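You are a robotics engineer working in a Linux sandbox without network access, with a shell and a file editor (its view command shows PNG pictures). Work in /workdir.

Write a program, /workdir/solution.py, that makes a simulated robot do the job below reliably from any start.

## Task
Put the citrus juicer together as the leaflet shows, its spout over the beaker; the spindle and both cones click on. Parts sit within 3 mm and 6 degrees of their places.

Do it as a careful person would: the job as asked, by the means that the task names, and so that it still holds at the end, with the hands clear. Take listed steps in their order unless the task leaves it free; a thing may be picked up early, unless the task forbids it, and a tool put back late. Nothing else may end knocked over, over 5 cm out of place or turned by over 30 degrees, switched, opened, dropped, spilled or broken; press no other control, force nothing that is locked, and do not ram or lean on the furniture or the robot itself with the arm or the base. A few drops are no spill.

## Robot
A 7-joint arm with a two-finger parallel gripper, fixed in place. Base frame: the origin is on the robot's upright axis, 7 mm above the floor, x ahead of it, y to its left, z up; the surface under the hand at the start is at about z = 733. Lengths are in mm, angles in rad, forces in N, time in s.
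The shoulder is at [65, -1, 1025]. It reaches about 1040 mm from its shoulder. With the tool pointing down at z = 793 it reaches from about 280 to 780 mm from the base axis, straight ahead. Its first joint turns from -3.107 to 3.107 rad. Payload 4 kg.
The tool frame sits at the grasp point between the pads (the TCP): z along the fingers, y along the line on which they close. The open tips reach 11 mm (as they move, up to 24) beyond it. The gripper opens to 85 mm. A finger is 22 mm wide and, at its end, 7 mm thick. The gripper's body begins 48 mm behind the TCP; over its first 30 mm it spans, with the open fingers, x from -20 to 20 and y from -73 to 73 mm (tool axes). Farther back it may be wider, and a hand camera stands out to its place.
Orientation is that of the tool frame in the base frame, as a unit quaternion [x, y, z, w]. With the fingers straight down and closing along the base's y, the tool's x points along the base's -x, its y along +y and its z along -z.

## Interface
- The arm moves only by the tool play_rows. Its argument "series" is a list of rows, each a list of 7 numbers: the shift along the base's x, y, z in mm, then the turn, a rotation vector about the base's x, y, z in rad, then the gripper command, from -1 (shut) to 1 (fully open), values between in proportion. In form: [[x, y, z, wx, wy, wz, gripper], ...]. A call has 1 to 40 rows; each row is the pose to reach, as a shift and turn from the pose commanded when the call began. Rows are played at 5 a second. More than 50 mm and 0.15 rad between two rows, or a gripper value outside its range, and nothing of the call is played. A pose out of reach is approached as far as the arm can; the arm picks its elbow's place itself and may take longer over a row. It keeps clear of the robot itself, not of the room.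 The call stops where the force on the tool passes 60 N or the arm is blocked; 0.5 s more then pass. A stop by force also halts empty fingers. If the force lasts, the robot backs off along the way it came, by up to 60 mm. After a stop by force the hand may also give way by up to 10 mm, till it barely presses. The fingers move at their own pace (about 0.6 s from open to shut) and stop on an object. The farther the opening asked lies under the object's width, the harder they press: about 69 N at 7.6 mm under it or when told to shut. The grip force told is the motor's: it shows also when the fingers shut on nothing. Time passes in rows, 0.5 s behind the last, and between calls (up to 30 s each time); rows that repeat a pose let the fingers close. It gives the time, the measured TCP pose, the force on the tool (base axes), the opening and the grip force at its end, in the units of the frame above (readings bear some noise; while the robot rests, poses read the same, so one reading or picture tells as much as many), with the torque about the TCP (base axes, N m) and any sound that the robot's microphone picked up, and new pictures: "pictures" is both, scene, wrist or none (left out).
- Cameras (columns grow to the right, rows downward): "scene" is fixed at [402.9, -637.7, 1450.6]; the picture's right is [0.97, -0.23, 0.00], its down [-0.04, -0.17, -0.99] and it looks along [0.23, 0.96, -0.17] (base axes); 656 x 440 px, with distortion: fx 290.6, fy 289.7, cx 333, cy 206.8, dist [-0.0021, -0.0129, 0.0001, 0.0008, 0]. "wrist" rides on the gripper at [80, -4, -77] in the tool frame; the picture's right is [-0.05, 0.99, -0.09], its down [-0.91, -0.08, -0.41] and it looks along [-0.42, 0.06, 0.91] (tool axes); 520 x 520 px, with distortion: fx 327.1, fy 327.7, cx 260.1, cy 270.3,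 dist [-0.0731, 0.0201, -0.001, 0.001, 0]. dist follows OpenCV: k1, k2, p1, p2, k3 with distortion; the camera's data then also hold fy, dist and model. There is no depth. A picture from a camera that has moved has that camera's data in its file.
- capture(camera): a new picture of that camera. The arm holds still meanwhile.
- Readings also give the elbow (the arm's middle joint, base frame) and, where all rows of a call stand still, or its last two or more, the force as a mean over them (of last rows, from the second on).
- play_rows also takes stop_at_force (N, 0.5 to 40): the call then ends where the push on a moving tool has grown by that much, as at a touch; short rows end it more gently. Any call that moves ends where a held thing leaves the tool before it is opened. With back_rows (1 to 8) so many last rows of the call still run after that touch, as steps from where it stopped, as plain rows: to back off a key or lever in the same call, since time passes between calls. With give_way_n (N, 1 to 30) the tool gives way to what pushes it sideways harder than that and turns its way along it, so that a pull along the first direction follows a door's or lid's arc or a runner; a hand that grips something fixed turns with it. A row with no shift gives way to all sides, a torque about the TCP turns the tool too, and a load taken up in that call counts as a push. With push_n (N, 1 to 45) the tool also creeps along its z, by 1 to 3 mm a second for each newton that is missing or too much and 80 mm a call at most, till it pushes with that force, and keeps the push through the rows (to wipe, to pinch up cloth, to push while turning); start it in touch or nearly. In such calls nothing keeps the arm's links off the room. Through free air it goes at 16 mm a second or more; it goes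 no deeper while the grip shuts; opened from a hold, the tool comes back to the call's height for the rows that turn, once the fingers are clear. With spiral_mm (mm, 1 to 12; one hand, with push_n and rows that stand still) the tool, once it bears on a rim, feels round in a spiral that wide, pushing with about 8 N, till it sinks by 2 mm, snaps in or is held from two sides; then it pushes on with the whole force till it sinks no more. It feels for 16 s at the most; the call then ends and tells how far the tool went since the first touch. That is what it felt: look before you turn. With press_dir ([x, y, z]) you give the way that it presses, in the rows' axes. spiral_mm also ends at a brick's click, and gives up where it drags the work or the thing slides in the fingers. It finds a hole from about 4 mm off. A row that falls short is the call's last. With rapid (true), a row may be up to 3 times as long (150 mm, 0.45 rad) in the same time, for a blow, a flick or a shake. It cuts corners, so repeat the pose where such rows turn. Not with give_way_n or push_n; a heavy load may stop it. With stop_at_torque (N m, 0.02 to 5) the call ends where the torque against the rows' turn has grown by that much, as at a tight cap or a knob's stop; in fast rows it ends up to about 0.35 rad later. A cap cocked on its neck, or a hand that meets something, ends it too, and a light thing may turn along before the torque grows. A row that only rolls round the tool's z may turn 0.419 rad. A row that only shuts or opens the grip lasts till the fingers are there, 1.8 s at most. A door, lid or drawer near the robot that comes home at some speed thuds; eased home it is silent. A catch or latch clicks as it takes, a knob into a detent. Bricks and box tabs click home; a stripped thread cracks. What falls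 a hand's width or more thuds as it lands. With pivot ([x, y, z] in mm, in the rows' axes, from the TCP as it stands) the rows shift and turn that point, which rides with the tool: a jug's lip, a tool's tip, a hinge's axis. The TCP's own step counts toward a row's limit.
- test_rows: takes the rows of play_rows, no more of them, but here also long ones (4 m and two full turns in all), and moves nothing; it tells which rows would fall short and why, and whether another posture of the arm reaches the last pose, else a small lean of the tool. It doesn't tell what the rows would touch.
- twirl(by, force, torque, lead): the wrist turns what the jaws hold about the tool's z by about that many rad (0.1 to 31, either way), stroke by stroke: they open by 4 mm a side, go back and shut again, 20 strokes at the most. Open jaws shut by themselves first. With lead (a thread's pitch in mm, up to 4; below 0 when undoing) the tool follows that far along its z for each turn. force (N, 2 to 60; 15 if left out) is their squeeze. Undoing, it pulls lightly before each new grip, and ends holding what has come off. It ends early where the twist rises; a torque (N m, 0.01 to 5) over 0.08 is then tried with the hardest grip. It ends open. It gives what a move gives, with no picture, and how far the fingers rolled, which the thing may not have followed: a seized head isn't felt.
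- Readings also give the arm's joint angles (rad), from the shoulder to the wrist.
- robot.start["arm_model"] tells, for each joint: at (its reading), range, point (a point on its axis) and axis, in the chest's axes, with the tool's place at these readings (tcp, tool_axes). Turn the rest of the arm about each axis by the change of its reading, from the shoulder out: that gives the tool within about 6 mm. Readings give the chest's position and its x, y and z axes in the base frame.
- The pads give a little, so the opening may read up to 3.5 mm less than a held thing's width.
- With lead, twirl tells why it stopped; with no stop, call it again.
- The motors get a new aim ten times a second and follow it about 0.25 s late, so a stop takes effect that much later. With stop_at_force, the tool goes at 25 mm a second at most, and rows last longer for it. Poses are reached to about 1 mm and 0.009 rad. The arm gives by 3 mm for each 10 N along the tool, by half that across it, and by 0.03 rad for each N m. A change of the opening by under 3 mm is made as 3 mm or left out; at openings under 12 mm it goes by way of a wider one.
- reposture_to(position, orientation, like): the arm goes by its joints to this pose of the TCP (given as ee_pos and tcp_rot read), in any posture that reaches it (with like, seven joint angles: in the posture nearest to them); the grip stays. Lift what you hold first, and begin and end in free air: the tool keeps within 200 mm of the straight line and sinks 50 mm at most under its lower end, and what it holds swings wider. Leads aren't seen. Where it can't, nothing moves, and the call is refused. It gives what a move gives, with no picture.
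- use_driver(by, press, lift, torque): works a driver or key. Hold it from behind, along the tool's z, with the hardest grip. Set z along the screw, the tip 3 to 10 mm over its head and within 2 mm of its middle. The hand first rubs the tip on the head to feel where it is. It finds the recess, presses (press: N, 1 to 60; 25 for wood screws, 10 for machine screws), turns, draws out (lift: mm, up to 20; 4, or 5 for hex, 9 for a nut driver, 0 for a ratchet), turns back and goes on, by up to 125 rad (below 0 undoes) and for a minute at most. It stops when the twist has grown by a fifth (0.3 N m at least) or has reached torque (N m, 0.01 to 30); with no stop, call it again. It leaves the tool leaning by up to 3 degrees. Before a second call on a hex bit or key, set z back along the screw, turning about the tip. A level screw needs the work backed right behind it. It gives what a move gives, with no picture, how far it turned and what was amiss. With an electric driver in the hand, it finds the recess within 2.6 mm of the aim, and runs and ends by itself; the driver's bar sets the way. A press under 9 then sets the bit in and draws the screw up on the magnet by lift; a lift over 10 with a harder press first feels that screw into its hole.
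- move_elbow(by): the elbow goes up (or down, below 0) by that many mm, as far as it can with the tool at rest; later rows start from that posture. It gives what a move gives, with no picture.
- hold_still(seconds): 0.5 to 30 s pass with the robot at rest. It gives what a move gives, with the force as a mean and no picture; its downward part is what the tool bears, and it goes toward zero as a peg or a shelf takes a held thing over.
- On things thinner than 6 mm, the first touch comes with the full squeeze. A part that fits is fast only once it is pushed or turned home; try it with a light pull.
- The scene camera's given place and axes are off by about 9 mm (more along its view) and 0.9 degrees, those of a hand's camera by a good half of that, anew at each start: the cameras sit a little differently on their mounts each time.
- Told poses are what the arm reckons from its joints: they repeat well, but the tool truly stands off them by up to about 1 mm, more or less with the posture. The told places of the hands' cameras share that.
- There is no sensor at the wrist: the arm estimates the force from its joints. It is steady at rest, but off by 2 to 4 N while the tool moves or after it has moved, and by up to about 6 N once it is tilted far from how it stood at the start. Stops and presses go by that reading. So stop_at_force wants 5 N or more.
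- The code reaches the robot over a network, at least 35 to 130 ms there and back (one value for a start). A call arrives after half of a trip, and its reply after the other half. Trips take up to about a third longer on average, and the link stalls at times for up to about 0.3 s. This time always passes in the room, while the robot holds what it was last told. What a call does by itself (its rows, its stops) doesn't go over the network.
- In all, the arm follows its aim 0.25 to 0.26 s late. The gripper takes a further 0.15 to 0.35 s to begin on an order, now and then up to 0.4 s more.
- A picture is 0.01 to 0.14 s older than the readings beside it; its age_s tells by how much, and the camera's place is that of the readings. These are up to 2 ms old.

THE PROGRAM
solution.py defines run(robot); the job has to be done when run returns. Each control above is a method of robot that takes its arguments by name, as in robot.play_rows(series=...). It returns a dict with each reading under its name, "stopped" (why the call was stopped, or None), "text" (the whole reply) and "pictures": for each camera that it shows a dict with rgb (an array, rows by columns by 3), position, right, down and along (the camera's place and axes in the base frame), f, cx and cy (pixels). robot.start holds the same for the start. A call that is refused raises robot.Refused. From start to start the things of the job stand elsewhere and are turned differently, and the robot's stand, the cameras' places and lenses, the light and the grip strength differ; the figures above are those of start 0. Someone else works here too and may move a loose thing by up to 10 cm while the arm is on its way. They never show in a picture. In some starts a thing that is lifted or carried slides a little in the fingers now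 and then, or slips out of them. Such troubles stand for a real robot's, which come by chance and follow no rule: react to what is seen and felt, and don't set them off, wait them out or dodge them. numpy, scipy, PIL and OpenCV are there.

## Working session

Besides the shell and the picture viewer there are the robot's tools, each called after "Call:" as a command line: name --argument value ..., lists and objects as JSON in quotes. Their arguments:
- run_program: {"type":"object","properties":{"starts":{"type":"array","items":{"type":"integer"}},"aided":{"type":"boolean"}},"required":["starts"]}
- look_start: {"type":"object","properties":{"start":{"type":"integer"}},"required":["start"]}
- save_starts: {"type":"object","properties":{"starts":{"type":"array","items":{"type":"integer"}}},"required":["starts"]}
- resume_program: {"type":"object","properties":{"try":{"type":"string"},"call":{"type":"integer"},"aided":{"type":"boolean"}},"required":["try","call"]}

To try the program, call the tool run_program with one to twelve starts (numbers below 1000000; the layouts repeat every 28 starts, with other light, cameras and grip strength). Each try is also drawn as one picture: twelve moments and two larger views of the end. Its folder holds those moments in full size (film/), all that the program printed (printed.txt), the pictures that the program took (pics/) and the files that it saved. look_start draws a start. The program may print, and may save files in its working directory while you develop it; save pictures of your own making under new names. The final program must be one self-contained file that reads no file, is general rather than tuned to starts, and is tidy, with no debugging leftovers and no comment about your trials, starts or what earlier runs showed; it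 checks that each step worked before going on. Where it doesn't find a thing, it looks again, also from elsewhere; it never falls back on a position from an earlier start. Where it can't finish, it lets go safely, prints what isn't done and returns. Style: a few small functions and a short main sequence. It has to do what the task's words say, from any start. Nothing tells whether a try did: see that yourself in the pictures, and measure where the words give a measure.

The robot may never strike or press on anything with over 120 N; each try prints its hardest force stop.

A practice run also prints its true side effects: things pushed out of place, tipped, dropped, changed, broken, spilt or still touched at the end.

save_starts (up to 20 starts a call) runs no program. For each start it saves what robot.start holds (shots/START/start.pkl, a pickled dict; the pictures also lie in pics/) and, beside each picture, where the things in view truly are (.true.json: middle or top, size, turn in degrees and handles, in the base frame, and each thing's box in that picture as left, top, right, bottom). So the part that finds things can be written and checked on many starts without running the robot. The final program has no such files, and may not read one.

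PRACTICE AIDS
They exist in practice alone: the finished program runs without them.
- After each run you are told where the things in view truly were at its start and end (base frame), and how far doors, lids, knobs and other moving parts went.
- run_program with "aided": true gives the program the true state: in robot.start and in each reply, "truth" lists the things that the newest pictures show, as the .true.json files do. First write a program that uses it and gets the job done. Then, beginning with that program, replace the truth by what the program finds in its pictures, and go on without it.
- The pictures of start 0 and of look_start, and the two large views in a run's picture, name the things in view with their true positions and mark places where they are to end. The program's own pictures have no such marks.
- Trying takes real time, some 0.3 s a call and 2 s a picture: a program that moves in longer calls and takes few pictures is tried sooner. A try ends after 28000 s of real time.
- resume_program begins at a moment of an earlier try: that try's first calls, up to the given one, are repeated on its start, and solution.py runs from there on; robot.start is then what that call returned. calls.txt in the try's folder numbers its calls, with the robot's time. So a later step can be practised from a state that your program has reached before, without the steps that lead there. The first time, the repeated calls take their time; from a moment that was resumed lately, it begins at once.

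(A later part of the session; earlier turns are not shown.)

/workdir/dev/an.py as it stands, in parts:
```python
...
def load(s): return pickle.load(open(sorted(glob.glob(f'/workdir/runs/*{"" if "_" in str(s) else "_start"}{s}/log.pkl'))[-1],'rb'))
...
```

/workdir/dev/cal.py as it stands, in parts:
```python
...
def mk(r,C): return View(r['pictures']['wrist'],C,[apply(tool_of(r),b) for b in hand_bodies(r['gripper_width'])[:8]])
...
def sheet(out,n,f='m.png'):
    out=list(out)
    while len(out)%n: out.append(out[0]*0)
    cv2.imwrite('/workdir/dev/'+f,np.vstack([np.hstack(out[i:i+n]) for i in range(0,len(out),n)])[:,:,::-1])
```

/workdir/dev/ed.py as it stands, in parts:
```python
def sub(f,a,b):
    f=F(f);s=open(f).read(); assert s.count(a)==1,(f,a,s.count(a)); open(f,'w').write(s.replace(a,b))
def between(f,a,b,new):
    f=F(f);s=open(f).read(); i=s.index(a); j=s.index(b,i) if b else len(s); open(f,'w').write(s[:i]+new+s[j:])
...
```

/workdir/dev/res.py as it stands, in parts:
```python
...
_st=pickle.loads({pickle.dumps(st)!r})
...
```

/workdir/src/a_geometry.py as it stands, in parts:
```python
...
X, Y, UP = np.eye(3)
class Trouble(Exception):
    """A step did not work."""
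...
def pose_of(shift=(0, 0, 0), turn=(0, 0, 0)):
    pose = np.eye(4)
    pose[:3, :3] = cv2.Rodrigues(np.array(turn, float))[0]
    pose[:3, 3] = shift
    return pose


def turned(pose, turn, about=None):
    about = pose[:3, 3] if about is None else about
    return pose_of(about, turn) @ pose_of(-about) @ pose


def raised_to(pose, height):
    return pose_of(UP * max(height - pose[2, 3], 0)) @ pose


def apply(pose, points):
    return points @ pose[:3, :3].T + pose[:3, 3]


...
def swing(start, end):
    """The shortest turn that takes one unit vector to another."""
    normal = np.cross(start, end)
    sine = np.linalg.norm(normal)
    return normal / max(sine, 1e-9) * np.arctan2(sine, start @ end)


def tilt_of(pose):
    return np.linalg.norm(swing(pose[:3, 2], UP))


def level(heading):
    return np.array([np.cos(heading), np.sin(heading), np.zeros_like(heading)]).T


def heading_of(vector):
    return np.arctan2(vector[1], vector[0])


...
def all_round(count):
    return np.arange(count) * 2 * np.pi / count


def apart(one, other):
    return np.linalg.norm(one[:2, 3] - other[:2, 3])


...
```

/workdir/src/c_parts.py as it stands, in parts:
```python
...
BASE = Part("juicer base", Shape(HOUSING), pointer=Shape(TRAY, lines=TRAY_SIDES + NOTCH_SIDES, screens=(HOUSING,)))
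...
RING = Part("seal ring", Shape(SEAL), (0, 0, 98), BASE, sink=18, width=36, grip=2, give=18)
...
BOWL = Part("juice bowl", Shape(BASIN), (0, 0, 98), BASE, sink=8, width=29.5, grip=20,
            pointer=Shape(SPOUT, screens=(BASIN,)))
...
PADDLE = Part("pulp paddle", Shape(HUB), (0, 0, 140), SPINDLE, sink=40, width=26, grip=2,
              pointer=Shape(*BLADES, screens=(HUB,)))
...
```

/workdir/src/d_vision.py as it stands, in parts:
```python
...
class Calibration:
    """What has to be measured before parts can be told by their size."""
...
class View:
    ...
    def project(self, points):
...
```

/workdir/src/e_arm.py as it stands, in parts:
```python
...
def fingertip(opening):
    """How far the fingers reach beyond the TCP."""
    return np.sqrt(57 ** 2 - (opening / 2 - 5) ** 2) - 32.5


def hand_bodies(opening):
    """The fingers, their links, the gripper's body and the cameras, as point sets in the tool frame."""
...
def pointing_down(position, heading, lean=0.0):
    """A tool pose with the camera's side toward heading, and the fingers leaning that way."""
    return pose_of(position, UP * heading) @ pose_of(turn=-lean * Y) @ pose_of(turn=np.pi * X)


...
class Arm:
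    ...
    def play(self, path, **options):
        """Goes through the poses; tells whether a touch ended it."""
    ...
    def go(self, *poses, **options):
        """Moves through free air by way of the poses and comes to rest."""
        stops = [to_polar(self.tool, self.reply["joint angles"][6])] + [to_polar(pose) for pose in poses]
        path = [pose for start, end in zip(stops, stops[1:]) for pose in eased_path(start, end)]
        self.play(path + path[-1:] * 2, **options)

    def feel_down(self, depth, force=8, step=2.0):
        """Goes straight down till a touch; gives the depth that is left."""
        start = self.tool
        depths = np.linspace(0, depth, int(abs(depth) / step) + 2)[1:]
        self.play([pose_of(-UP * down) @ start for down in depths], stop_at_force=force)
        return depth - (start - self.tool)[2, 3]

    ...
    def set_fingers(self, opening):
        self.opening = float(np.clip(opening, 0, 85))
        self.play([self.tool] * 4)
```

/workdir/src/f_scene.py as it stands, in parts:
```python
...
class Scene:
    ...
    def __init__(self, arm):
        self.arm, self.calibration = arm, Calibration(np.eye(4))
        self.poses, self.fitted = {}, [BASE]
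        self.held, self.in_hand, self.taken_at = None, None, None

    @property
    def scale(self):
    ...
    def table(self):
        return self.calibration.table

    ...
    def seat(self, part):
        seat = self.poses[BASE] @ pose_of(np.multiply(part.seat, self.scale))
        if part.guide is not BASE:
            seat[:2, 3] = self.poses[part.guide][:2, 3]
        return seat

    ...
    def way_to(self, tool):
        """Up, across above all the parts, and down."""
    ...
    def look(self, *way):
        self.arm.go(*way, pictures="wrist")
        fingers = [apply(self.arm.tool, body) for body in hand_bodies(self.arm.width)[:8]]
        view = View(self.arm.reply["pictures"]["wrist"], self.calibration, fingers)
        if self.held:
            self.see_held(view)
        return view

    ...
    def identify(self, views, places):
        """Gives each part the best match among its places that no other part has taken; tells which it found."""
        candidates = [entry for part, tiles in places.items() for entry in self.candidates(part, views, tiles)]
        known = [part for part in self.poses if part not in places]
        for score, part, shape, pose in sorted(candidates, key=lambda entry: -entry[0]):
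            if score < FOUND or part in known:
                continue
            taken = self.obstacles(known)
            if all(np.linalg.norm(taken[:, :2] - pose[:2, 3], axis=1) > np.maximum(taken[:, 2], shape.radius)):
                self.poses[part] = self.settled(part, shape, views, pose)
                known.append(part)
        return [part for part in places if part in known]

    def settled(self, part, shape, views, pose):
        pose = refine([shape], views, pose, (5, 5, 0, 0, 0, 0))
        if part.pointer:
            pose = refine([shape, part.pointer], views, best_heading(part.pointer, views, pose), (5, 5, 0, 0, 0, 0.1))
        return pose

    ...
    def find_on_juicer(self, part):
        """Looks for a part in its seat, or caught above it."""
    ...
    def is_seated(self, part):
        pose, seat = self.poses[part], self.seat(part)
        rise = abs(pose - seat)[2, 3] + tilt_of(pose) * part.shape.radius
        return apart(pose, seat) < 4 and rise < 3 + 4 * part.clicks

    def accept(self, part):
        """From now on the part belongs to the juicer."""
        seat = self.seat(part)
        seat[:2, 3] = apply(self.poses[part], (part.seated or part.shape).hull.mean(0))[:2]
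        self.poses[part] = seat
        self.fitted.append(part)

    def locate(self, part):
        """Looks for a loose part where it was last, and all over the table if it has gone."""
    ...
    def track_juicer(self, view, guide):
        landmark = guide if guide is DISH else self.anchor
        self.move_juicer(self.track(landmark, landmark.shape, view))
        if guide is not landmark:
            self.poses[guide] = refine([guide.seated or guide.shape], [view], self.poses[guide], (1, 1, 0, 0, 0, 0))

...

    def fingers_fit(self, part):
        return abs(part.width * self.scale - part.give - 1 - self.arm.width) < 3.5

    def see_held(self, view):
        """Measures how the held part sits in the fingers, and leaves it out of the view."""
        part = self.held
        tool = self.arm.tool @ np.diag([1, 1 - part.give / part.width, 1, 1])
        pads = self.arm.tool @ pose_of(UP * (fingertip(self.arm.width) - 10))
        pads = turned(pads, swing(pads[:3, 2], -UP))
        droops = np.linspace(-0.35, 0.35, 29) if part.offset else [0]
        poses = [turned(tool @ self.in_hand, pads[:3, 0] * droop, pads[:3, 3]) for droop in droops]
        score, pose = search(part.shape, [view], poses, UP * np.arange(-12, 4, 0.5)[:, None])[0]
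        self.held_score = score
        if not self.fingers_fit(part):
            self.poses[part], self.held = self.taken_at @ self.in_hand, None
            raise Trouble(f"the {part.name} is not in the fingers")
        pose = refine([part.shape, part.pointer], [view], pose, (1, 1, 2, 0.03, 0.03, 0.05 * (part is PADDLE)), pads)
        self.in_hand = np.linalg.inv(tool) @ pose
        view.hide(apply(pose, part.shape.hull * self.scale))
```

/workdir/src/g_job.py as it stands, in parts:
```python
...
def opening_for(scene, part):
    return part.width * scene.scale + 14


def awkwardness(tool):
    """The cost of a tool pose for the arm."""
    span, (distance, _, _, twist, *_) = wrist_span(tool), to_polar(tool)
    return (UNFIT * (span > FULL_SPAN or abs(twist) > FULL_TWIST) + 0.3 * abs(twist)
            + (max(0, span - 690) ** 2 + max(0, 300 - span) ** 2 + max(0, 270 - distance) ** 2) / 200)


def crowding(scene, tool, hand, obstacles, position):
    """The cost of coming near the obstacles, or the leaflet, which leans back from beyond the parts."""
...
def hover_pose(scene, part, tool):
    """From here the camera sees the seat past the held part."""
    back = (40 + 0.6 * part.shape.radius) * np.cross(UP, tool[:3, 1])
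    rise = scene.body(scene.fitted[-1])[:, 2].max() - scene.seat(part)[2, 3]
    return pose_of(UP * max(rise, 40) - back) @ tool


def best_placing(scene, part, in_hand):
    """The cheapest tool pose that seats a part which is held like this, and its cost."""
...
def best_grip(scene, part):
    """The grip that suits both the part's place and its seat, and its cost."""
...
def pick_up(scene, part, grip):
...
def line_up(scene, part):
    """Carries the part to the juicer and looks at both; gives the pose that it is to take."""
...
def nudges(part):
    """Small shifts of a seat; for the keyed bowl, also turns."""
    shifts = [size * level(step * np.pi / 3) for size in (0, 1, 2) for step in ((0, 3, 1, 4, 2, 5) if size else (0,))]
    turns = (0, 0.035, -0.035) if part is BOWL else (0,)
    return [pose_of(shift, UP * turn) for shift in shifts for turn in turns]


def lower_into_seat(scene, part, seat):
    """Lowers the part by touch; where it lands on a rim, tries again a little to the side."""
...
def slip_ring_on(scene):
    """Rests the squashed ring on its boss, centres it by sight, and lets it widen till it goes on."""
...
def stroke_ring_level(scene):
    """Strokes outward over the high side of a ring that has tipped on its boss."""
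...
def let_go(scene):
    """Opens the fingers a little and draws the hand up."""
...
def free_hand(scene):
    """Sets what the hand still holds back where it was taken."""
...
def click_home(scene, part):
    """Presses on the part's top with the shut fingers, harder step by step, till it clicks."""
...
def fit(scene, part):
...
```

```bash
cd /workdir && cat src/g_job.py
```

```text
# ---------------------------------------------------------------- choosing a grip

UNFIT = 100     # cost of a pose that the arm can't take


def opening_for(scene, part):
    return part.width * scene.scale + 14


def awkwardness(tool):
    """The cost of a tool pose for the arm."""
    span, (distance, _, _, twist, *_) = wrist_span(tool), to_polar(tool)
    return (UNFIT * (span > FULL_SPAN or abs(twist) > FULL_TWIST) + 0.3 * abs(twist)
            + (max(0, span - 690) ** 2 + max(0, 300 - span) ** 2 + max(0, 270 - distance) ** 2) / 200)


def crowding(scene, tool, hand, obstacles, position):
    """The cost of coming near the obstacles, or the leaflet, which leans back from beyond the parts."""
    points = apply(tool, hand)
    aside = np.linalg.norm(points[:, None, :2] - obstacles[:, :2], axis=2) - obstacles[:, 2]
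    gap = np.maximum(aside, points[:, 2:] - obstacles[:, 3]).min()
    beyond = distance_out(points) - max(distance_out(position) + 45, 600) - 0.5 * (points[:, 2] - scene.table)
    return (max(0, 20 - gap) ** 2 + max(0, beyond.max()) ** 2) / 40 + 10 * max(0, 4 - gap)


def hover_pose(scene, part, tool):
    """From here the camera sees the seat past the held part."""
    back = (40 + 0.6 * part.shape.radius) * np.cross(UP, tool[:3, 1])
    rise = scene.body(scene.fitted[-1])[:, 2].max() - scene.seat(part)[2, 3]
    return pose_of(UP * max(rise, 40) - back) @ tool


def best_placing(scene, part, in_hand):
    """The cheapest tool pose that seats a part which is held like this, and its cost."""
    seat, hand = scene.seat(part), np.vstack(hand_bodies(opening_for(scene, part)))
    obstacles = scene.obstacles([other for other in scene.poses if other is not part])
    obstacles = obstacles[np.linalg.norm(obstacles[:, :2] - seat[:2, 3], axis=1) > 60]
    options = []
    for spin in [0.0] if part is BOWL else all_round(36):
        tool = seat @ pose_of(turn=UP * spin) @ np.linalg.inv(in_hand)
        cost = (awkwardness(pose_of(UP * (part.sink + 30)) @ tool) + 0.05 * awkwardness(hover_pose(scene, part, tool))
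                + crowding(scene, tool, hand, obstacles, seat[:3, 3]))
        options.append((cost + 20 * (part is PADDLE and abs(np.cos(spin)) > 0.01), tool))
    return min(options, key=lambda option: option[0])


def grip_on(scene, part, spin, lean, side):
    """The tool pose of a grip, in the part's frame."""
    height = part.grip * scene.scale + 11 * abs(np.sin(lean)) + 6 * np.cos(lean)
    pads = pointing_down(UP * height, spin, lean)
    return pads @ pose_of((0, side * part.offset * scene.scale, 6 - fingertip(part.width * scene.scale)))


def best_grip(scene, part):
    """The grip that suits both the part's place and its seat, and its cost."""
    pose, hand = scene.poses[part], np.vstack(hand_bodies(opening_for(scene, part)))
    obstacles = scene.obstacles([other for other in scene.poses if other is not part])
    spins = [spin for spin in all_round(36) if part is not PADDLE or abs(np.sin(spin)) < 0.55]
    options = []
    for lean in np.arange(-0.3, 0.81, 0.1):
        for side in (1, -1) if part.offset else (0,):
            picks = []
            for spin in spins:
                grip = grip_on(scene, part, spin, lean, side)
                cost = max(awkwardness(pose @ grip), awkwardness(pose_of(UP * 45) @ pose @ grip))
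                picks.append((cost + crowding(scene, pose @ grip, hand, obstacles, pose[:3, 3]), grip))
            for cost, grip in picks if part.pointer else [min(picks, key=lambda pick: pick[0])]:
                cost += best_placing(scene, part, np.linalg.inv(grip))[0]
                options.append((cost + max(6 * lean, -12 * lean), grip))
    return min(options, key=lambda option: option[0])


# ---------------------------------------------------------------- the job

def pick_up(scene, part, grip):
    arm = scene.arm
    arm.opening = min(opening_for(scene, part), 85)
    above = pose_of(UP * ((part.shape.height - part.grip) * scene.scale + 15))
    view = scene.look(*scene.way_to(above @ scene.poses[part] @ grip))
    pose = scene.track(part, SPINDLE_IN_BLOCK if part is SPINDLE else part.shape, view) @ scene.poses[part]
    scene.poses[part] = pose
    arm.go(above @ pose @ grip)
    if arm.feel_down(above[2, 3], force=10, step=4) > 4:
        raise Trouble(f"the hand met something above the {part.name}")
    arm.set_fingers(part.width * scene.scale - part.squeeze)
    if not scene.fingers_fit(part):
        raise Trouble(f"the fingers missed the {part.name}")
    scene.held, scene.in_hand, scene.taken_at = part, np.linalg.inv(arm.tool) @ scene.poses.pop(part), arm.tool


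def line_up(scene, part):
    """Carries the part to the juicer and looks at both; gives the pose that it is to take."""
    tool = best_placing(scene, part, scene.in_hand)[1]
    spin = np.linalg.inv(scene.seat(part)) @ tool @ scene.in_hand
    scene.track_juicer(scene.look(*scene.way_to(hover_pose(scene, part, tool))[:2]), part.guide)
    if tilt_of(tool @ scene.in_hand) > 0.15:
        raise Trouble(f"the {part.name} hangs askew in the fingers")
    return scene.seat(part) @ spin


def nudges(part):
    """Small shifts of a seat; for the keyed bowl, also turns."""
    shifts = [size * level(step * np.pi / 3) for size in (0, 1, 2) for step in ((0, 3, 1, 4, 2, 5) if size else (0,))]
    turns = (0, 0.035, -0.035) if part is BOWL else (0,)
    return [pose_of(shift, UP * turn) for shift in shifts for turn in turns]


def lower_into_seat(scene, part, seat):
    """Lowers the part by touch; where it lands on a rim, tries again a little to the side."""
    arm, allowed = scene.arm, 2.2 + 3 * part.clicks

    def gap():
        return (arm.tool @ scene.in_hand - seat)[2, 3]

    arm.go(*scene.way_to(seat @ np.linalg.inv(scene.in_hand))[:2])
    arm.feel_down(gap() - part.sink * scene.scale - 6, force=10, step=4)
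    for nudge in nudges(part):
        aim = raised_to(seat @ nudge @ np.linalg.inv(scene.in_hand), arm.tool[2, 3] + 3)
        arm.go(aim)
        before = np.inf
        while allowed < gap() < before - 1:
            before = gap()
            arm.feel_down(before + 8, step=1.5)
        if gap() > allowed:
            scene.look(arm.tool)
        if gap() <= allowed:
            return
    raise Trouble(f"the {part.name} does not go in")


def slip_ring_on(scene):
    """Rests the squashed ring on its boss, centres it by sight, and lets it widen till it goes on."""
    arm, middle = scene.arm, UP * RING.shape.height / 2 * scene.scale
    rise = UP * RING.sink * scene.scale
    for tolerance in np.linspace(0.3, 0.8, 8):
        arm.feel_down(16, step=1)
        view = scene.look(arm.tool)
        scene.track_juicer(view, BASE)
        eye, aim = view.camera()[:3, 3], apply(scene.seat(RING), rise + middle)
        sight = apply(arm.tool @ scene.in_hand, middle) - eye
        miss = eye + sight * (aim - eye)[2] / sight[2] - aim
        if np.linalg.norm(miss) < tolerance:
            break
        arm.go(pose_of(2 * UP) @ arm.tool, pose_of(3 * UP - miss) @ arm.tool)
    else:
        arm.feel_down(16, step=1)
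    for share in (0.65, 0.78, 0.9):
        arm.set_fingers(share * RING.width * scene.scale)
    with suppress(Trouble):
        arm.feel_down(rise[2] - 3, force=10, step=1.5)


def stroke_ring_level(scene):
    """Strokes outward over the high side of a ring that has tipped on its boss."""
    arm, pose = scene.arm, scene.poses[RING]
    outward = level(heading_of(-pose[:3, 2]))
    touch_with_tips(scene, max(scene.body(RING), key=lambda point: point[2]) - 3 * outward)
    drop = arm.tool[2, 3] - fingertip(0) - scene.seat(RING)[2, 3] - (RING.sink + 8) * scene.scale
    arm.play([pose_of(share * (14 * outward - np.clip(drop, 2, 5) * UP)) @ arm.tool for share in np.linspace(0.1, 1, 10)])
    arm.go(scene.way_to(arm.tool)[0])


def let_go(scene):
    """Opens the fingers a little and draws the hand up."""
    arm = scene.arm
    if scene.held:
        scene.poses[scene.held], scene.held = arm.tool @ scene.in_hand, None
    arm.set_fingers(arm.width + 16)
    arm.go(scene.way_to(arm.tool)[0])


def free_hand(scene):
    """Sets what the hand still holds back where it was taken."""
    arm = scene.arm
    for _ in range(3):
        with suppress(Trouble):
            if scene.held:
                scene.look(*scene.way_to(scene.taken_at)[:2])
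                arm.go(raised_to(scene.taken_at, scene.taken_at[2, 3] + 50))
                arm.feel_down(54)
            return let_go(scene)


def touch_with_tips(scene, point):
    arm, above = scene.arm, point + 12 * UP
    arm.set_fingers(0)
    arm.go(*scene.way_to(within_reach(pointing_down(above, bearing(above)) @ pose_of(-UP * fingertip(0)), above)))
    arm.feel_down(24, step=1.5)


def click_home(scene, part):
    """Presses on the part's top with the shut fingers, harder step by step, till it clicks."""
    arm = scene.arm
    touch_with_tips(scene, apply(scene.poses[part], UP * part.shape.height * scene.scale))
    pressed = 0
    while not arm.clicked and arm.reply["ft_force"][2] < 49 and pressed < 36:
        arm.play([pose_of(-3 * UP) @ arm.tool])
        pressed += 3
    arm.go(pose_of(UP * (pressed + 20)) @ arm.tool)
    if not arm.clicked:
        raise Trouble(f"the {part.name} does not click on")


def fit(scene, part):
    arm = scene.arm
    arm.opening = 85
    scene.locate(part)
    if not scene.is_seated(part):
        pick_up(scene, part, best_grip(scene, part)[1])
        seat = line_up(scene, part)
        arm.clicked = False
        lower_into_seat(scene, part, seat)
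        let_go(scene)
        arm.opening = 85
        if not (scene.find_on_juicer(part) and scene.is_seated(part)):
            raise Trouble(f"the {part.name} is not in its seat")
    if part.clicks and not arm.clicked:
        click_home(scene, part)
    scene.accept(part)


def fit_patiently(scene, part):
    for attempt in range(6):
        try:
            if attempt:
                scene.locate_juicer()
            return fit(scene, part)
        except Trouble as trouble:
            print(f"Fitting the {part.name}: {trouble}")
            free_hand(scene)
    raise Trouble(f"the {part.name} could not be fitted")


def run(robot):
    scene = Scene(Arm(robot))
    try:
        scene.survey()
        for part in LEAFLET_ORDER:
            fit_patiently(scene, part)
        print("The juicer is put together.")
    except (Trouble, robot.Refused) as trouble:
        free_hand(scene)
        print(f"Stopped: {trouble}. Not fitted: {', '.join(part.name for part in scene.loose)}.")
```

```bash
cd /workdir/dev && cat build.sh wrap.py ed.py an.py sm.py tl.py res.py b1.py b2.py; ls ../runs; nproc; free -g
```

```text
#!/bin/bash
cd /workdir; cat src/*.py > solution.py; [ "$1" = final ] || cat dev/wrap.py $2 >> solution.py; python -m py_compile solution.py; rm -rf __pycache__; wc -l solution.py


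# ---- development wrapper
import pickle, inspect, traceback, time
NAMES={'juicer base':BASE,'drip dish':DISH,'juice beaker':BEAKER,'seal ring':RING,'drive spindle':SPINDLE,'spouted juice bowl':BOWL,'pulp strainer':STRAINER,'pulp paddle':PADDLE,'small lime cone':LIME_CONE,'large orange cone':ORANGE_CONE,'dust cover':COVER}
_scene=[]
_init=Scene.__init__
def _i(self,*a): _init(self,*a); _scene.append(self)
Scene.__init__=_i
class Spy:
    def __init__(s,r): s.r,s.start,s.Refused,s.log=r,r.start,r.Refused,[dict(r.start,where=['start'],part='')]
    def state(s):
        if _scene:
            c=_scene[0];s.log[-1]['state']=dict(poses={p.name:q.copy() for p,q in c.poses.items()},held=c.held and c.held.name,in_hand=c.in_hand,cal=(c.calibration.mount,c.scale,c.table),fitted=[p.name for p in c.fitted],checked=c.__dict__.pop('checked',None),held_score=c.__dict__.pop('held_score',None),track_score=c.__dict__.pop('track_score',None))
    def __getattr__(s,name):
        def f(**kw):
            s.state();r=getattr(s.r,name)(**kw);fr=inspect.currentframe().f_back;w=[];part=''
            while fr and fr.f_code.co_name!='run':
                w.append(fr.f_code.co_name);part=getattr(fr.f_locals.get('part'),'name',part);fr=fr.f_back
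            s.log.append(dict(r,where=w,part=part,kw=kw,call=name));return r
        return f
_run=run
def run(robot):
    s=Spy(robot);t=time.time()
    try: _run(s)
    except Exception: print(traceback.format_exc()[-900:])
    s.state();pickle.dump(s.log,open('log.pkl','wb'));print('calls',len(s.log),'real',round(time.time()-t),'cpu',round(time.process_time()))
def sub(f,a,b):
    f=F(f);s=open(f).read(); assert s.count(a)==1,(f,a,s.count(a)); open(f,'w').write(s.replace(a,b))
def between(f,a,b,new):
    f=F(f);s=open(f).read(); i=s.index(a); j=s.index(b,i) if b else len(s); open(f,'w').write(s[:i]+new+s[j:])
def F(f):
    import glob
    return glob.glob(f'/workdir/src/{f}_*.py')[0] if len(f)==1 else f
from cal import *
import re
BY={p.name:p for p in NAMES.values()};TN={p.name:n for n,p in NAMES.items()}
STD=('time_s','ee_pos','tcp_rot','ft_force','ft_torque','gripper_width','gripper_force','joint angles','elbow','chest position','chest axes',"joints allow a turn about the tool's z of",'mean force')
def load(s): return pickle.load(open(sorted(glob.glob(f'/workdir/runs/*{"" if "_" in str(s) else "_start"}{s}/log.pkl'))[-1],'rb'))
HH={'dust cover':86,'drive spindle':82,'seal ring':10,'juicer base':116}
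def err(r,name,pose,S):
    t=[t for t in r.get('truth',[]) if t['name']==TN[name]]
    if not t: return None
    t=t[0];p=BY[name];c=apply(pose,S*np.array([37.5 if p is BASE else 15 if p is BOWL else 0,0,HH.get(name,p.shape.height)/2]))
    y=tool_of(r)[:3,1];e=c-t['centre'];x=np.cross(UP,y)
    return np.array([e@x,e@y,e[2],np.degrees(tilt_of(pose)),t['tilt'],np.degrees(wrap(heading_of(pose[:,0])-np.radians(t['yaw']-90))) if p in(BASE,BOWL) else 0])
def f(a,d=1): return '-' if a is None else '['+' '.join(f'{v:.{d}f}' for v in a)+']'
def show(s,pat):
    L=load(s)
    for i,r in enumerate(L):
        w=[x for x in r['where'] if x not in('play','go','fit','fit_patiently','<listcomp>','<genexpr>')];tag=f"{i} {r['part'][-8:]} {'/'.join(w[::-1])}"
        if not re.search(pat,tag): continue
        st=r.get('state');o=[tag,f(r['ee_pos']),f(r['ft_force'],0),f"w{r['gripper_width']}/{r['gripper_force']:.0f}"]
        if r.get('pictures') and st and i:
            S=st['cal'][1]
            if st['held']: o+=['held',f(err(r,st['held'],tool_of(r)@st['in_hand'],S)),f"{st['held_score'] or 0:.2f}",'guide',f(err(r,BY[st['held']].guide.name,st['poses'][BY[st['held']].guide.name],S))]
            elif st['checked']: c=st['checked'];o+=[f'chk {c[0]:.2f}/{c[1]:.2f}',f((c[2]-c[3])[:3,3]),f(err(r,r['part'],c[2],S))]
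            elif r['part'] in st['poses']: o+=['err',f(err(r,r['part'],st['poses'][r['part']],S))]
        o+=[re.sub('the force on the tool changed.*','touch',l)[:200] for l in r['text'].split('\n') if l.split(':')[0] not in STD and i]
        print(*o)
def pics(s,pat,sz=320):
    out=[]
    for i,r in enumerate(load(s)):
        w=[x for x in r['where'] if x not in('play','go','fit','fit_patiently','look')];tag=f"{i} {r['part'][-8:]} {'/'.join(w[::-1])}"
        if not r.get('pictures') or not re.search(pat,tag): continue
        st=r['state'];v=mk(r,Calibration(*st['cal']));p=BY.get(r['part']);P=tool_of(r)@st['in_hand'] if st['held'] else st['checked'][2] if st['checked'] else st['poses'].get(r['part'])
        im=draw(v,[p.shape,p.pointer],P,sz,2,40) if P is not None and sz>0 else cv2.resize(v.lens['rgb'],(abs(sz),abs(sz)),interpolation=cv2.INTER_AREA)
        out.append(cv2.putText(im,f'{s} '+tag,(3,14),0,.45,(255,255,0),1))
    return out
if __name__=='__main__':
    if len(sys.argv)>3: sheet([im for s in sys.argv[1].split(',') for im in pics(s,sys.argv[2],int(sys.argv[4]))],int(sys.argv[3]))
    else:
        for s in sys.argv[1].split(','): print('#',s);show(s,sys.argv[2])
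from an import *
import os
def summary(s,verbose):
    L=load(s);out=[];TR={}
    for r in L: TR.update({t['name']:t for t in r.get('truth') or []})
    for p in LEAFLET_ORDER:
        R=[(i,r) for i,r in enumerate(L) if r['part']==p.name]
        if not R: continue
        n=sum(r['where'][:3]==['play','go','lower_into_seat'] for i,r in R)-sum(r['where'][:4]==['play','go','look','line_up'] for i,r in R)
        o=[]
        for i,r in R:
            st=r['state'];S=st['cal'][1]
            if st['checked']: c=st['checked'];d=(c[2]-c[3])[:3,3];o+=[f'c{c[0]:.2f}/{c[1]:.2f} xy{np.hypot(*d[:2]):.1f} z{d[2]:.1f} t{tilt_of(c[2])*p.shape.radius:.1f}']
            if r['where'][1:4]==['set_fingers','let_go','fit']: o+=[f"gap{st['poses'][p.name][2,3]-st['cal'][2]-p.seat[2]*S:.1f}"]
            if 'line_up' in r['where'] and r.get('pictures'): o+=[f"h{st['held_score'] or 0:.2f} k{st['track_score'] or 0:.2f}"]
            if 'pick_up' in r['where'] and r.get('pictures'): o+=[f"@{i} p{st['track_score'] or 0:.2f}"]
        out.append((p.name.split()[0 if 'cone' in p.name else 1][:6],n,' '.join(o)))
    if verbose:
        print('#',s);[print(*x) for x in out if re.search(verbose,x[0])]
    else: print(s,' '.join(f'{a}:{n}' for a,n,_ in out),'| thud',[(i,r['part'][-6:]) for i,r in enumerate(L) if 'thud' in r['text'] or 'left the tool' in r['text']],'q3',max(abs(r['joint angles'][2]) for r in L))
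if __name__=='__main__':
    for s in eval(f'[*{sys.argv[1]}]') if 'range' in sys.argv[1] else sys.argv[1].split(','): summary(s,sys.argv[2] if len(sys.argv)>2 else '')
from an import *
L=load(sys.argv[1])
for i,r in list(enumerate(L))[int(sys.argv[2]):int(sys.argv[3])]:
    print(i,r['where'][1:2],f(r['ee_pos']),f(r['ft_force'],0),r['gripper_width'],r['gripper_force'],[(t['centre'],t['yaw'],t['tilt']) for t in r['truth'] if re.search(sys.argv[4],t['name'])] if r.get('pictures') else '',(r['stopped'] or '')[8:40])
"""python res.py TRY CALL body.py : builds solution.py that restores the scene at that call and runs body(scene, arm, robot)."""
from an import *
import os
L=load(sys.argv[1]);st=L[int(sys.argv[2])]['state'];st={k:st[k] for k in('poses','held','in_hand','cal','fitted')}
M,S,z=st['cal']
if sys.argv[1]<'016':
    st['cal']=M,S/1.0035,z+.9;st['poses']={n:pose_of(UP*.9)@q for n,q in st['poses'].items()}
r0=[r for r in L if r.get('pictures')][0];st['camera']=np.linalg.inv(tool_of(r0))@told_pose(r0['pictures']['wrist']);st['opening']=([r['kw']['series'][-1][-1] for r in L[1:int(sys.argv[2])+1] if 'series' in r['kw']][-1]+1)*42.5
st['taken_at']=([None]+[tool_of(r) for r in L[:int(sys.argv[2])+1] if r['where'][1:3]==['set_fingers','pick_up']])[-1]
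open('/tmp/res_tail.py','w').write(f'''
_st=pickle.loads({pickle.dumps(st)!r})
def T(arm,name): return [(t['centre'],t['yaw'],t['tilt']) for t in arm.reply.get('truth',[]) if name in t['name']]
def _run(robot):
    arm=Arm.__new__(Arm);arm.robot,arm.reply,arm.opening,arm.clicked,arm.camera=robot,robot.start,_st['opening'],False,_st['camera']
    scene=Scene(arm);B={{p.name:p for p in NAMES.values()}}
    scene.calibration=Calibration(*_st['cal']);scene.poses={{B[n]:q for n,q in _st['poses'].items()}};scene.fitted=[B[n] for n in _st['fitted']]
    scene.held,scene.in_hand,scene.taken_at=B.get(_st['held']),_st['in_hand'],_st['taken_at']
    body(scene,arm,robot)
'''+open(sys.argv[3]).read())
os.system('./build.sh dev /tmp/res_tail.py')
def body(scene,arm,robot):
    part=RING;home=scene.poses[RING].copy();grip=np.linalg.inv(home)@arm.tool;S=scene.scale
    def fingers(w):
        with suppress(Trouble): arm.set_fingers(w)
    def truth():
        with suppress(Trouble): arm.go(arm.tool,pictures='wrist')
        c,y,t=T(arm,'ring')[0];return np.array(c),y,min(t,180-t)
    for strat in STRATS:
        for off in OFFS:
            try:
                pick_up(scene,part,grip);seat=line_up(scene,part);tool=seat@np.linalg.inv(scene.in_hand)@pose_of((*off,0));z0=tool[2,3]
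                tool=pose_of(UP*(18*S))@tool;arm.go(*scene.way_to(tool)[:2])
                for n,tol in enumerate(np.linspace(.3,.8,8)):
                    arm.go(pose_of(UP*3)@tool);arm.feel_down(10,step=1)
                    v=scene.look(arm.tool);scene.track_juicer(v,BASE);eye=v.camera()[:3,3];top=apply(scene.seat(RING),UP*23*S);p=apply(arm.tool@scene.in_hand,UP*5*S)
                    miss=eye+(p-eye)*(top-eye)[2]/(p-eye)[2]-top;e=miss@arm.tool[:3,:3];miss-=arm.tool[:3,:2]@off
                    if np.linalg.norm(miss)<tol: break
                    tool=pose_of(-miss)@arm.tool
                seat=scene.seat(RING);log=[]
                for w in strat: fingers(36*S*w);log.append(f'{arm.width}/{arm.reply["gripper_force"]:.0f}')
                c,y,t=truth();log.append(f'[z{c[2]-seat[2,3]-5:.0f} t{t}]')
                with suppress(Trouble): arm.feel_down(7,force=10,step=1.5)
                c,y,t=truth();log.append(f'z{arm.tool[2,3]-z0:.0f} {arm.width}/{arm.reply["gripper_force"]:.0f}')
                print(n,f'({e[0]:.1f},{e[1]:.1f}): z{c[2]-seat[2,3]-5:.0f} tilt{t} yaw{y:.0f}',np.round(apply(np.linalg.inv(arm.tool),c)[:2]),*log)
                scene.held=None
                for k in range(4):
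                    if k or arm.reply["gripper_force"]<3:
                        fingers(56);c,_,t=truth();d=c-seat[:3,3];q=tool.copy();q[:2,3]=c[:2] if np.linalg.norm(d[:2])>8 else seat[:2,3]
                        if t>10: q=turned(q,UP*wrap(2*(heading_of(d)-heading_of(tool[:,0])))/2)
                        q[2,3]=c[2]-3+fingertip(30);arm.go(pose_of(UP*25)@arm.tool,pose_of(UP*25)@q,q);fingers(36*S-8)
                    with suppress(Trouble): arm.play([pose_of(UP*(seat[2,3]+32-c[2]))@arm.tool]*2)
                    fingers(0)
                    if arm.width>14: break
                    print('miss',t)
                arm.go(*scene.way_to(pose_of(UP*16)@home@grip));arm.feel_down(16);fingers(56)
                c,_,t=truth();scene.poses[RING]=pose_of((c-home[:3,3])*(1,1,0))@home
            except Trouble as t: print(t);return
STRATS=[(.65,.78,.9)];OFFS=[(0,0),(0,0),(.7,0),(-.7,0),(0,.7),(0,-.7),(1.3,0),(-1.3,0),(0,1.3),(0,-1.3)]
def body(scene,arm,robot):
    S=scene.scale
    for k,off in enumerate([(1.5,0),None,(-1.5,0),None,(0,1.5),None,(1,-1),None,(-2,-2),None,None]):
        scene.held=None;scene.poses[RING]=scene.seat(RING);let_go(scene)
        for _ in range(4):
            arm.opening=85;ok=scene.find_on_juicer(RING);p=scene.poses[RING]
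            print(k,ok,np.round(scene.checked[:2],2),apply(p,5*UP).round(1),round(np.degrees(tilt_of(p))),scene.is_seated(RING),T(arm,'ring'),T(arm,'base')[0][:2])
            if scene.is_seated(RING) or not ok: break
            stroke_ring_level(scene)
        if not scene.is_seated(RING): return
        arm.opening=54;t=pointing_down(p[:3,3]+UP*(2+fingertip(18)),bearing(p[:3,3]));arm.go(*scene.way_to(t));arm.set_fingers(0);ih=np.linalg.inv(arm.tool)@p;w=[arm.width]
        for _ in range(3):
            with suppress(Trouble): arm.play([pose_of(UP*26)@t]*2)
            w.append(arm.width)
        if arm.width<10: print('lost',w);continue
        scene.held,scene.in_hand,scene.taken_at=RING,ih,t
        if off:
            arm.go(arm.tool@pose_of((*off,0)));arm.feel_down(16);arm.set_fingers(50)
        else: slip_ring_on(scene)
002_start1
004_start4
005_start4
006_start5
007_start4
008_start4
009_start100
009_start101
009_start102
009_start103
009_start104
009_start105
009_start106
009_start107
010_start26
011_start114
011_start120
011_start125
011_start136
012_start136
013_start141
013_start148
013_start152
013_start153
013_start154
013_start163
014_start163
015_start163
016_start163
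017_start163
018_start163
019_start163
020_start163
2
               total        used        free      shared  buff/cache   available
Mem:               3           0           3           0           0           3
Swap:              0           0           0
```

View /workdir/start0/pics/000_scene.png

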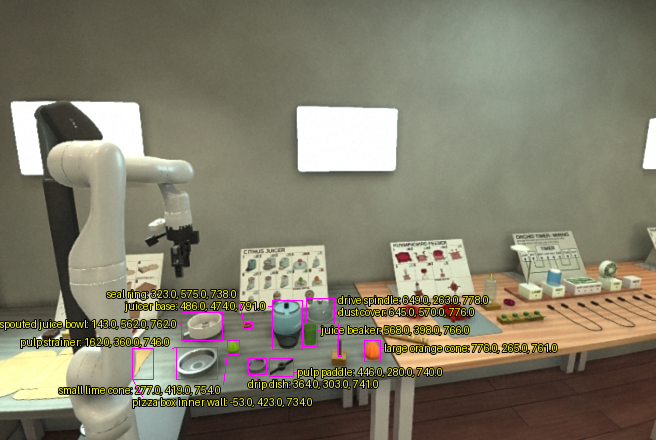

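```bash
cd /workdir/dev && cat > /tmp/e.py <<'EOF'
from ed import *
sub('f','''        self.poses, self.fitted = {}, [BASE]
        self.held, self.in_hand, self.taken_at = None, None, None
''','''        self.poses, self.fitted = {}, [BASE]
        self.homes = {}     # where each part last lay on the table
        self.held, self.in_hand = None, None
''')
sub('f','''        seat = self.poses[BASE] @ pose_of(np.multiply(part.seat, self.scale))
''','''        seat = self.poses[BASE] @ pose_of(np.multiply(part.seat, self.scale), UP * np.pi / 2 * (part is PADDLE))
''')
sub('f','''                self.poses[part] = self.settled(part, shape, views, pose)
                known''','''                self.poses[part] = self.homes[part] = self.settled(part, shape, views, pose)
                known''')
sub('f','''self.poses[part], self.held = self.taken_at @ self.in_hand, None''','''self.poses[part], self.held = self.homes[part], None''')
between('g','def best_placing','def grip_on','''def best_placing(scene, part, in_hand, place):
    """The cheapest tool pose that brings a part which is held like this to its place, and its cost."""
    hand = np.vstack(hand_bodies(opening_for(scene, part)))
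    obstacles = scene.obstacles([other for other in scene.poses if other is not part])
    obstacles = obstacles[np.linalg.norm(obstacles[:, :2] - place[:2, 3], axis=1) > 60]
    options = []
    for spin in [0.0] if part is BOWL else all_round(36):
        tool = place @ pose_of(turn=UP * spin) @ np.linalg.inv(in_hand)
        cost = (awkwardness(pose_of(UP * (part.sink + 30)) @ tool) + 0.05 * awkwardness(hover_pose(scene, part, tool))
                + crowding(scene, tool, hand, obstacles, place[:3, 3]))
        options.append((cost + 20 * (part is PADDLE and abs(np.sin(spin)) > 0.01), tool))
    return min(options, key=lambda option: option[0])


''')
sub('g','best_placing(scene, part, np.linalg.inv(grip))[0]','best_placing(scene, part, np.linalg.inv(grip), scene.seat(part))[0]')
sub('g','''    scene.held, scene.in_hand, scene.taken_at = part, np.linalg.inv(arm.tool) @ scene.poses.pop(part), arm.tool
''','''    scene.held, scene.in_hand = part, np.linalg.inv(arm.tool) @ scene.poses.pop(part)
''')
between('g','def line_up','def nudges','''def line_up(scene, part):
    """Carries the part to the juicer, looks at both and holds it just over its seat; gives the pose it is to take."""
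    arm, tool = scene.arm, best_placing(scene, part, scene.in_hand, scene.seat(part))[1]
    spin = np.linalg.inv(scene.seat(part)) @ tool @ scene.in_hand
    scene.track_juicer(scene.look(*scene.way_to(hover_pose(scene, part, tool))[:2]), part.guide)
    if tilt_of(tool @ scene.in_hand) > 0.15:
        raise Trouble(f"the {part.name} hangs askew in the fingers")
    seat = scene.seat(part) @ spin
    arm.go(*scene.way_to(seat @ np.linalg.inv(scene.in_hand))[:2])
    arm.feel_down(scene.gap_over(seat) - part.sink * scene.scale - 6, force=10, step=4)
    return seat


''')
between('g','def lower_into_seat','def slip_ring_on','''def lower_into_seat(scene, part, seat):
    """Lowers the part by touch; where it lands on a rim, tries again a little to the side."""
    arm, allowed = scene.arm, 2.2 + 3 * part.clicks
    for nudge in nudges(part):
        arm.go(raised_to(seat @ nudge @ np.linalg.inv(scene.in_hand), arm.tool[2, 3] + 3))
        before = np.inf
        while allowed < scene.gap_over(seat) < before - 1:
            force, before = 8 if before == np.inf else 12, scene.gap_over(seat)
            arm.feel_down(before + force, force, step=1.5)
        if scene.gap_over(seat) > allowed:
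            scene.look(arm.tool)
        if scene.gap_over(seat) <= allowed:
            return
    raise Trouble(f"the {part.name} does not go in")


''')
sub('f','''    def fingers_fit(self''','''    def gap_over(self, place):
        return (self.arm.tool @ self.in_hand - place)[2, 3]

    def fingers_fit(self''')
between('g','def free_hand','def touch_with_tips','''def free_hand(scene):
    """Sets what the hand still holds back on the table."""
    arm = scene.arm
    for _ in range(3):
        with suppress(Trouble):
            if scene.held:
                home = scene.homes[scene.held]
                scene.look(*scene.way_to(best_placing(scene, scene.held, scene.in_hand, home)[1])[:2])
                arm.go(pose_of(50 * UP) @ best_placing(scene, scene.held, scene.in_hand, home)[1])
                arm.feel_down(54)
            return let_go(scene)


''')
between('g','def fit(scene','def fit_patiently','''def fit(scene, part):
    arm = scene.arm
    arm.opening = 85
    scene.locate(part)
    if not scene.is_seated(part):
        if part is RING and apart(scene.poses[part], scene.seat(part)) < 12:
            stroke_ring_level(scene)
        else:
            pick_up(scene, part, best_grip(scene, part)[1])
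            seat = line_up(scene, part)
            arm.clicked = False
            slip_ring_on(scene) if part is RING else lower_into_seat(scene, part, seat)
            let_go(scene)
        arm.opening = 85
        if not (scene.find_on_juicer(part) and scene.is_seated(part)):
            raise Trouble(f"the {part.name} is not in its seat")
    if part.clicks and not arm.clicked:
        click_home(scene, part)
    scene.accept(part)


''')
sub('g','''        print("The juicer is put''','''        scene.arm.go(pose_of(60 * UP) @ scene.arm.tool)
        print("The juicer is put''')
between('g','def stroke_ring_level','def let_go','''def stroke_ring_level(scene):
    """Takes a ring that has tipped on its boss lightly by the sides, and draws it toward its high side and down."""
    arm, pose, seat = scene.arm, scene.poses[RING], scene.seat(RING)
    outward = level(heading_of(-pose[:3, 2]))
    middle = apply(seat, UP * (RING.sink - 4) * scene.scale) + UP * fingertip(RING.width) - 4 * outward
    tool = min((pointing_down(middle, heading_of(side * outward)) for side in (1, -1)), key=awkwardness)
    arm.opening = opening_for(scene, RING)
    arm.go(*scene.way_to(tool))
    arm.set_fingers(0.85 * RING.width * scene.scale)
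    with suppress(Trouble):
        arm.play([pose_of(out * outward - down * UP) @ arm.tool
                  for out, down in ((2, 0), (4, 0), (6, 1), (7, 3), (8, 5), (8, 8))])
    let_go(scene)


''')
sub('res.py','''    scene.held,scene.in_hand,scene.taken_at=B.get(_st['held']),_st['in_hand'],_st['taken_at']
''','''    scene.held,scene.in_hand=B.get(_st['held']),_st['in_hand'];scene.homes=dict(scene.poses)
    if scene.held: scene.homes[scene.held]=_st['taken_at']@scene.in_hand
''')
EOF
PYTHONPATH=. python /tmp/e.py && python res.py 016_start163 14 b2.py
```

```text
1068 solution.py
```

Call:
resume_program --try "016_start163" --call 114 --aided true

```text
start 163: the program ran to its end; ended at 475 s after 34 calls; force stops 0; side effects: none; picture: runs/021_start163/film.png
truly, at the start (base frame, mm): juicer base middle [261.0, 511.0, 797.0], turned 6.0 degrees; drip dish middle [252.0, 662.0, 747.0], turned -114.0 degrees; juice beaker middle [346.0, 691.0, 772.0], turned -94.0 degrees; seal ring middle [297.0, 374.0, 744.0], turned -153.0 degrees; spouted juice bowl middle [67.0, 576.0, 768.0], turned -16.0 degrees; pulp strainer middle [83.0, 382.0, 752.0], turned 85.0 degrees; pulp paddle middle [440.0, 461.0, 746.0], turned -100.0 degrees; dust cover middle [581.0, 610.0, 782.0], turned 135.0 degrees; drive spindle middle [363.0, 364.0, 784.0], turned 92.0 degrees; small lime cone middle [435.0, 628.0, 760.0], turned -115.0 degrees; large orange cone middle [588.0, 470.0, 767.0], turned -111.0 degrees; spindle block middle [363.0, 364.0, 753.0], turned 23.0 degrees; pizza box inner wall middle [-186.0, 423.0, 741.0], turned to 0.0 degrees (shut 90.0, open 0.0); pizza box wall top middle [-213.0, 420.0, 741.0], turned to -0.0 degrees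 (shut 90.0, open 0.0); pizza box front wall middle [-240.0, 416.0, 741.0], turned to -0.0 degrees (shut 90.0, open 0.0); pizza box left front ear middle [-225.0, 307.0, 741.0], turned to -0.0 degrees (shut 90.0, open 0.0)
truly, at the end (base frame, mm): juicer base middle [261.0, 512.0, 797.0], turned 5.0 degrees; drip dish middle [267.0, 451.0, 754.0], turned 28.0 degrees; juice beaker middle [266.0, 454.0, 783.0], turned -89.0 degrees; seal ring middle [260.0, 547.0, 853.0], turned -160.0 degrees; spouted juice bowl middle [67.0, 576.0, 768.0], turned -16.0 degrees; pulp strainer middle [83.0, 382.0, 752.0], turned 85.0 degrees; pulp paddle middle [440.0, 461.0, 746.0], turned -100.0 degrees; dust cover middle [581.0, 610.0, 782.0], turned 135.0 degrees; drive spindle middle [363.0, 364.0, 784.0], turned 92.0 degrees; small lime cone middle [435.0, 628.0, 760.0], turned -115.0 degrees; large orange cone middle [588.0, 470.0, 767.0], turned -111.0 degrees; spindle block middle [363.0, 364.0, 753.0], turned 23.0 degrees; juicer leaflet middle [234.0, 855.0, 872.0], turned 10.0 degrees
truly, parts that move: pizza box inner wall turns from 90 (shut) to 0 (open) degrees: 0 at the start, 0 to 0 on the way, 0 at the end; pizza box wall top turns from 90 (shut) to 0 (open) degrees: -0 at the start, -0 to -0 on the way, -0 at the end; pizza box front wall turns from 90 (shut) to 0 (open) degrees: -0 at the start, -0 to -0 on the way, -0 at the end; pizza box left front ear turns from 90 (shut) to 0 (open) degrees: -0 at the start, -0 to -0 on the way, -0 at the end
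0 True [0.58 0.73] [260.6 546.1 851.8] 37 False [([261.0, 546.0, 853.0], -160.0, 143)] ([261.0, 511.0, 797.0], 6.0)
0 True [0.58 0.72] [260.7 546.3 851.8] 37 False [([261.0, 546.0, 853.0], -160.0, 143)] ([261.0, 511.0, 797.0], 6.0)
0 True [0.55 0.74] [260.5 546.3 852.4] 37 False [([260.0, 546.0, 853.0], -160.0, 144)] ([261.0, 512.0, 797.0], 6.0)
0 True [0.59 0.75] [260.4 546.6 852. ] 36 False [([260.0, 547.0, 853.0], -161.0, 144)] ([261.0, 512.0, 797.0], 6.0)
calls 35 real 58 cpu 4
```

```bash
cd /workdir/dev && python tl.py 021_start163 0 22 ring; python - <<'EOF'
from an import *
L=load('021_start163');out=[]
for i,r in enumerate(L):
    if r.get('pictures') and i and len(out)<3:
        st=r['state'];v=mk(r,Calibration(*st['cal']));c=v.project(np.array([261,546,853.])).astype(int)
        out.append(cv2.resize(v.lens['rgb'][c[1]-45:c[1]+45,c[0]-45:c[0]+45],(400,400),interpolation=cv2.INTER_CUBIC))
sheet(out,3)
print(st['cal'][1:],st['poses']['juicer base'][:3,3])
EOF
```

```text
0 [] [258.5 548.5 879.0] [2 0 -1] 56.3 0.0 [([261.0, 546.0, 853.0], -160.0, 143)] 
1 ['set_fingers'] [258.5 548.5 879.0] [2 0 -1] 72.4 0.1  
2 ['go'] [257.9 549.4 919.1] [0 0 -1] 72.4 0.0  
3 ['go'] [213.8 538.7 964.4] [0 1 -0] 85.1 0.1 [([261.0, 546.0, 853.0], -160.0, 143)] 
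4 ['go'] [226.1 453.2 964.6] [-0 1 -0] 85.1 0.0 [([261.0, 546.0, 853.0], -160.0, 143)] 
5 ['go'] [290.5 511.6 964.7] [-0 1 -0] 85.1 0.1 [([261.0, 546.0, 853.0], -160.0, 143)] 
6 ['go'] [260.5 546.3 872.8] [0 1 -1] 50.4 0.1  
7 ['set_fingers'] [260.4 546.2 872.9] [-0 1 -0] 36.0 14.6  
8 ['stroke_ring_level'] [257.8 548.1 870.3] [3 -7 8] 36.0 14.9  
9 ['set_fingers'] [257.8 548.2 870.5] [1 -0 1] 52.0 0.0  
10 ['go'] [254.1 550.9 926.3] [1 0 -0] 52.0 0.0  
11 ['go'] [214.0 539.2 964.5] [-0 2 -0] 85.1 0.1 [([261.0, 546.0, 853.0], -160.0, 143)] 
12 ['go'] [226.3 453.1 964.0] [0 1 0] 85.1 0.0 [([261.0, 546.0, 853.0], -160.0, 143)] 
13 ['go'] [289.7 511.3 964.6] [-2 -0 0] 85.1 0.1 [([261.0, 546.0, 853.0], -160.0, 143)] 
14 ['go'] [261.2 546.3 873.6] [1 2 0] 50.0 0.1  
15 ['set_fingers'] [260.9 545.9 873.7] [-0 2 0] 36.0 13.7  
16 ['stroke_ring_level'] [257.7 548.7 870.2] [2 -6 7] 36.0 14.7  
17 ['set_fingers'] [257.6 548.6 870.3] [-0 1 -0] 52.0 0.0  
18 ['go'] [254.7 551.0 926.5] [-2 1 0] 52.0 0.1  
19 ['go'] [213.7 539.2 964.8] [0 1 1] 85.1 0.0 [([260.0, 546.0, 853.0], -160.0, 144)] 
20 ['go'] [226.8 453.4 963.9] [-1 1 0] 85.1 0.1 [([260.0, 546.0, 853.0], -160.0, 144)] 
21 ['go'] [289.8 512.0 964.7] [-1 0 0] 85.1 0.0 [([260.0, 546.0, 853.0], -160.0, 144)] 
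(np.float64(0.995937463638503), np.float64(738.9441501046851)) [257.98212385 548.44858511 738.9441501 ]
```

View /workdir/dev/m.png

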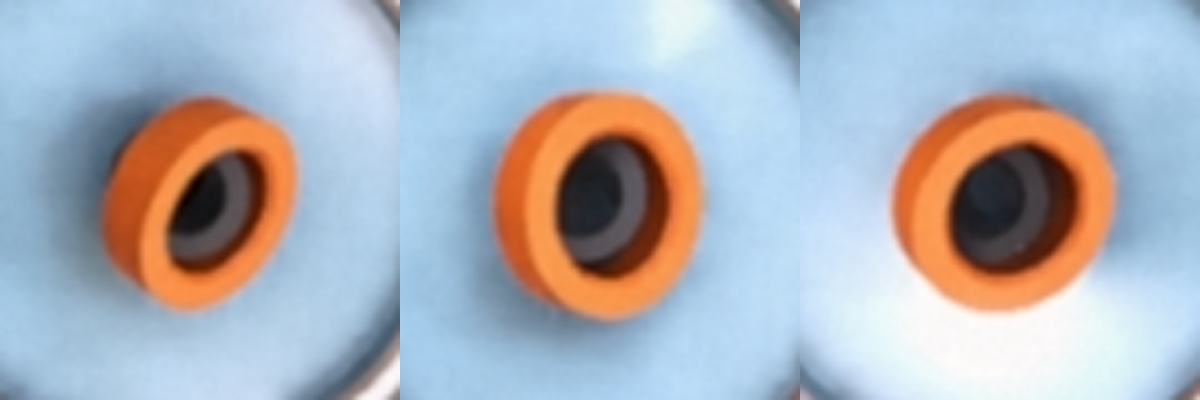

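```bash
cd /workdir/dev && cat > /tmp/e.py <<'EOF'
from ed import *
between('g','def stroke_ring_level','def let_go','''def level_ring(scene):
    """Takes a ring that has tipped on its boss lightly by the sides and turns it level about its low edge."""
    arm, pose = scene.arm, scene.poses[RING]
    turn, low = swing(pose[:3, 2], UP), heading_of(pose[:3, 2])
    middle = apply(pose, UP * RING.shape.height / 2)
    hinge = apply(scene.seat(RING), UP * RING.sink / 2) + 11 * scene.scale * level(low)
    grips = [turned(pointing_down(middle + UP * (fingertip(RING.width) - 5), heading), -share * turn, middle)
             for heading in (low, low + np.pi) for share in (0, 0.5, 1)]
    grip = min(grips, key=lambda grip: awkwardness(grip) + awkwardness(turned(grip, turn, hinge)))
    arm.opening = opening_for(scene, RING)
    arm.go(*scene.way_to(grip))
    arm.set_fingers(0.9 * RING.width * scene.scale)
    with suppress(Trouble):
        arm.play([turned(grip, share * turn, hinge) for share in np.linspace(0, 1, 12)])
        arm.feel_down(4)
    let_go(scene)


''')
sub('g','            stroke_ring_level(scene)','            level_ring(scene)')
sub('b2.py','stroke_ring_level','level_ring')
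EOF
PYTHONPATH=. python /tmp/e.py && python res.py 016_start163 14 b2.py
```

```text
1071 solution.py
```

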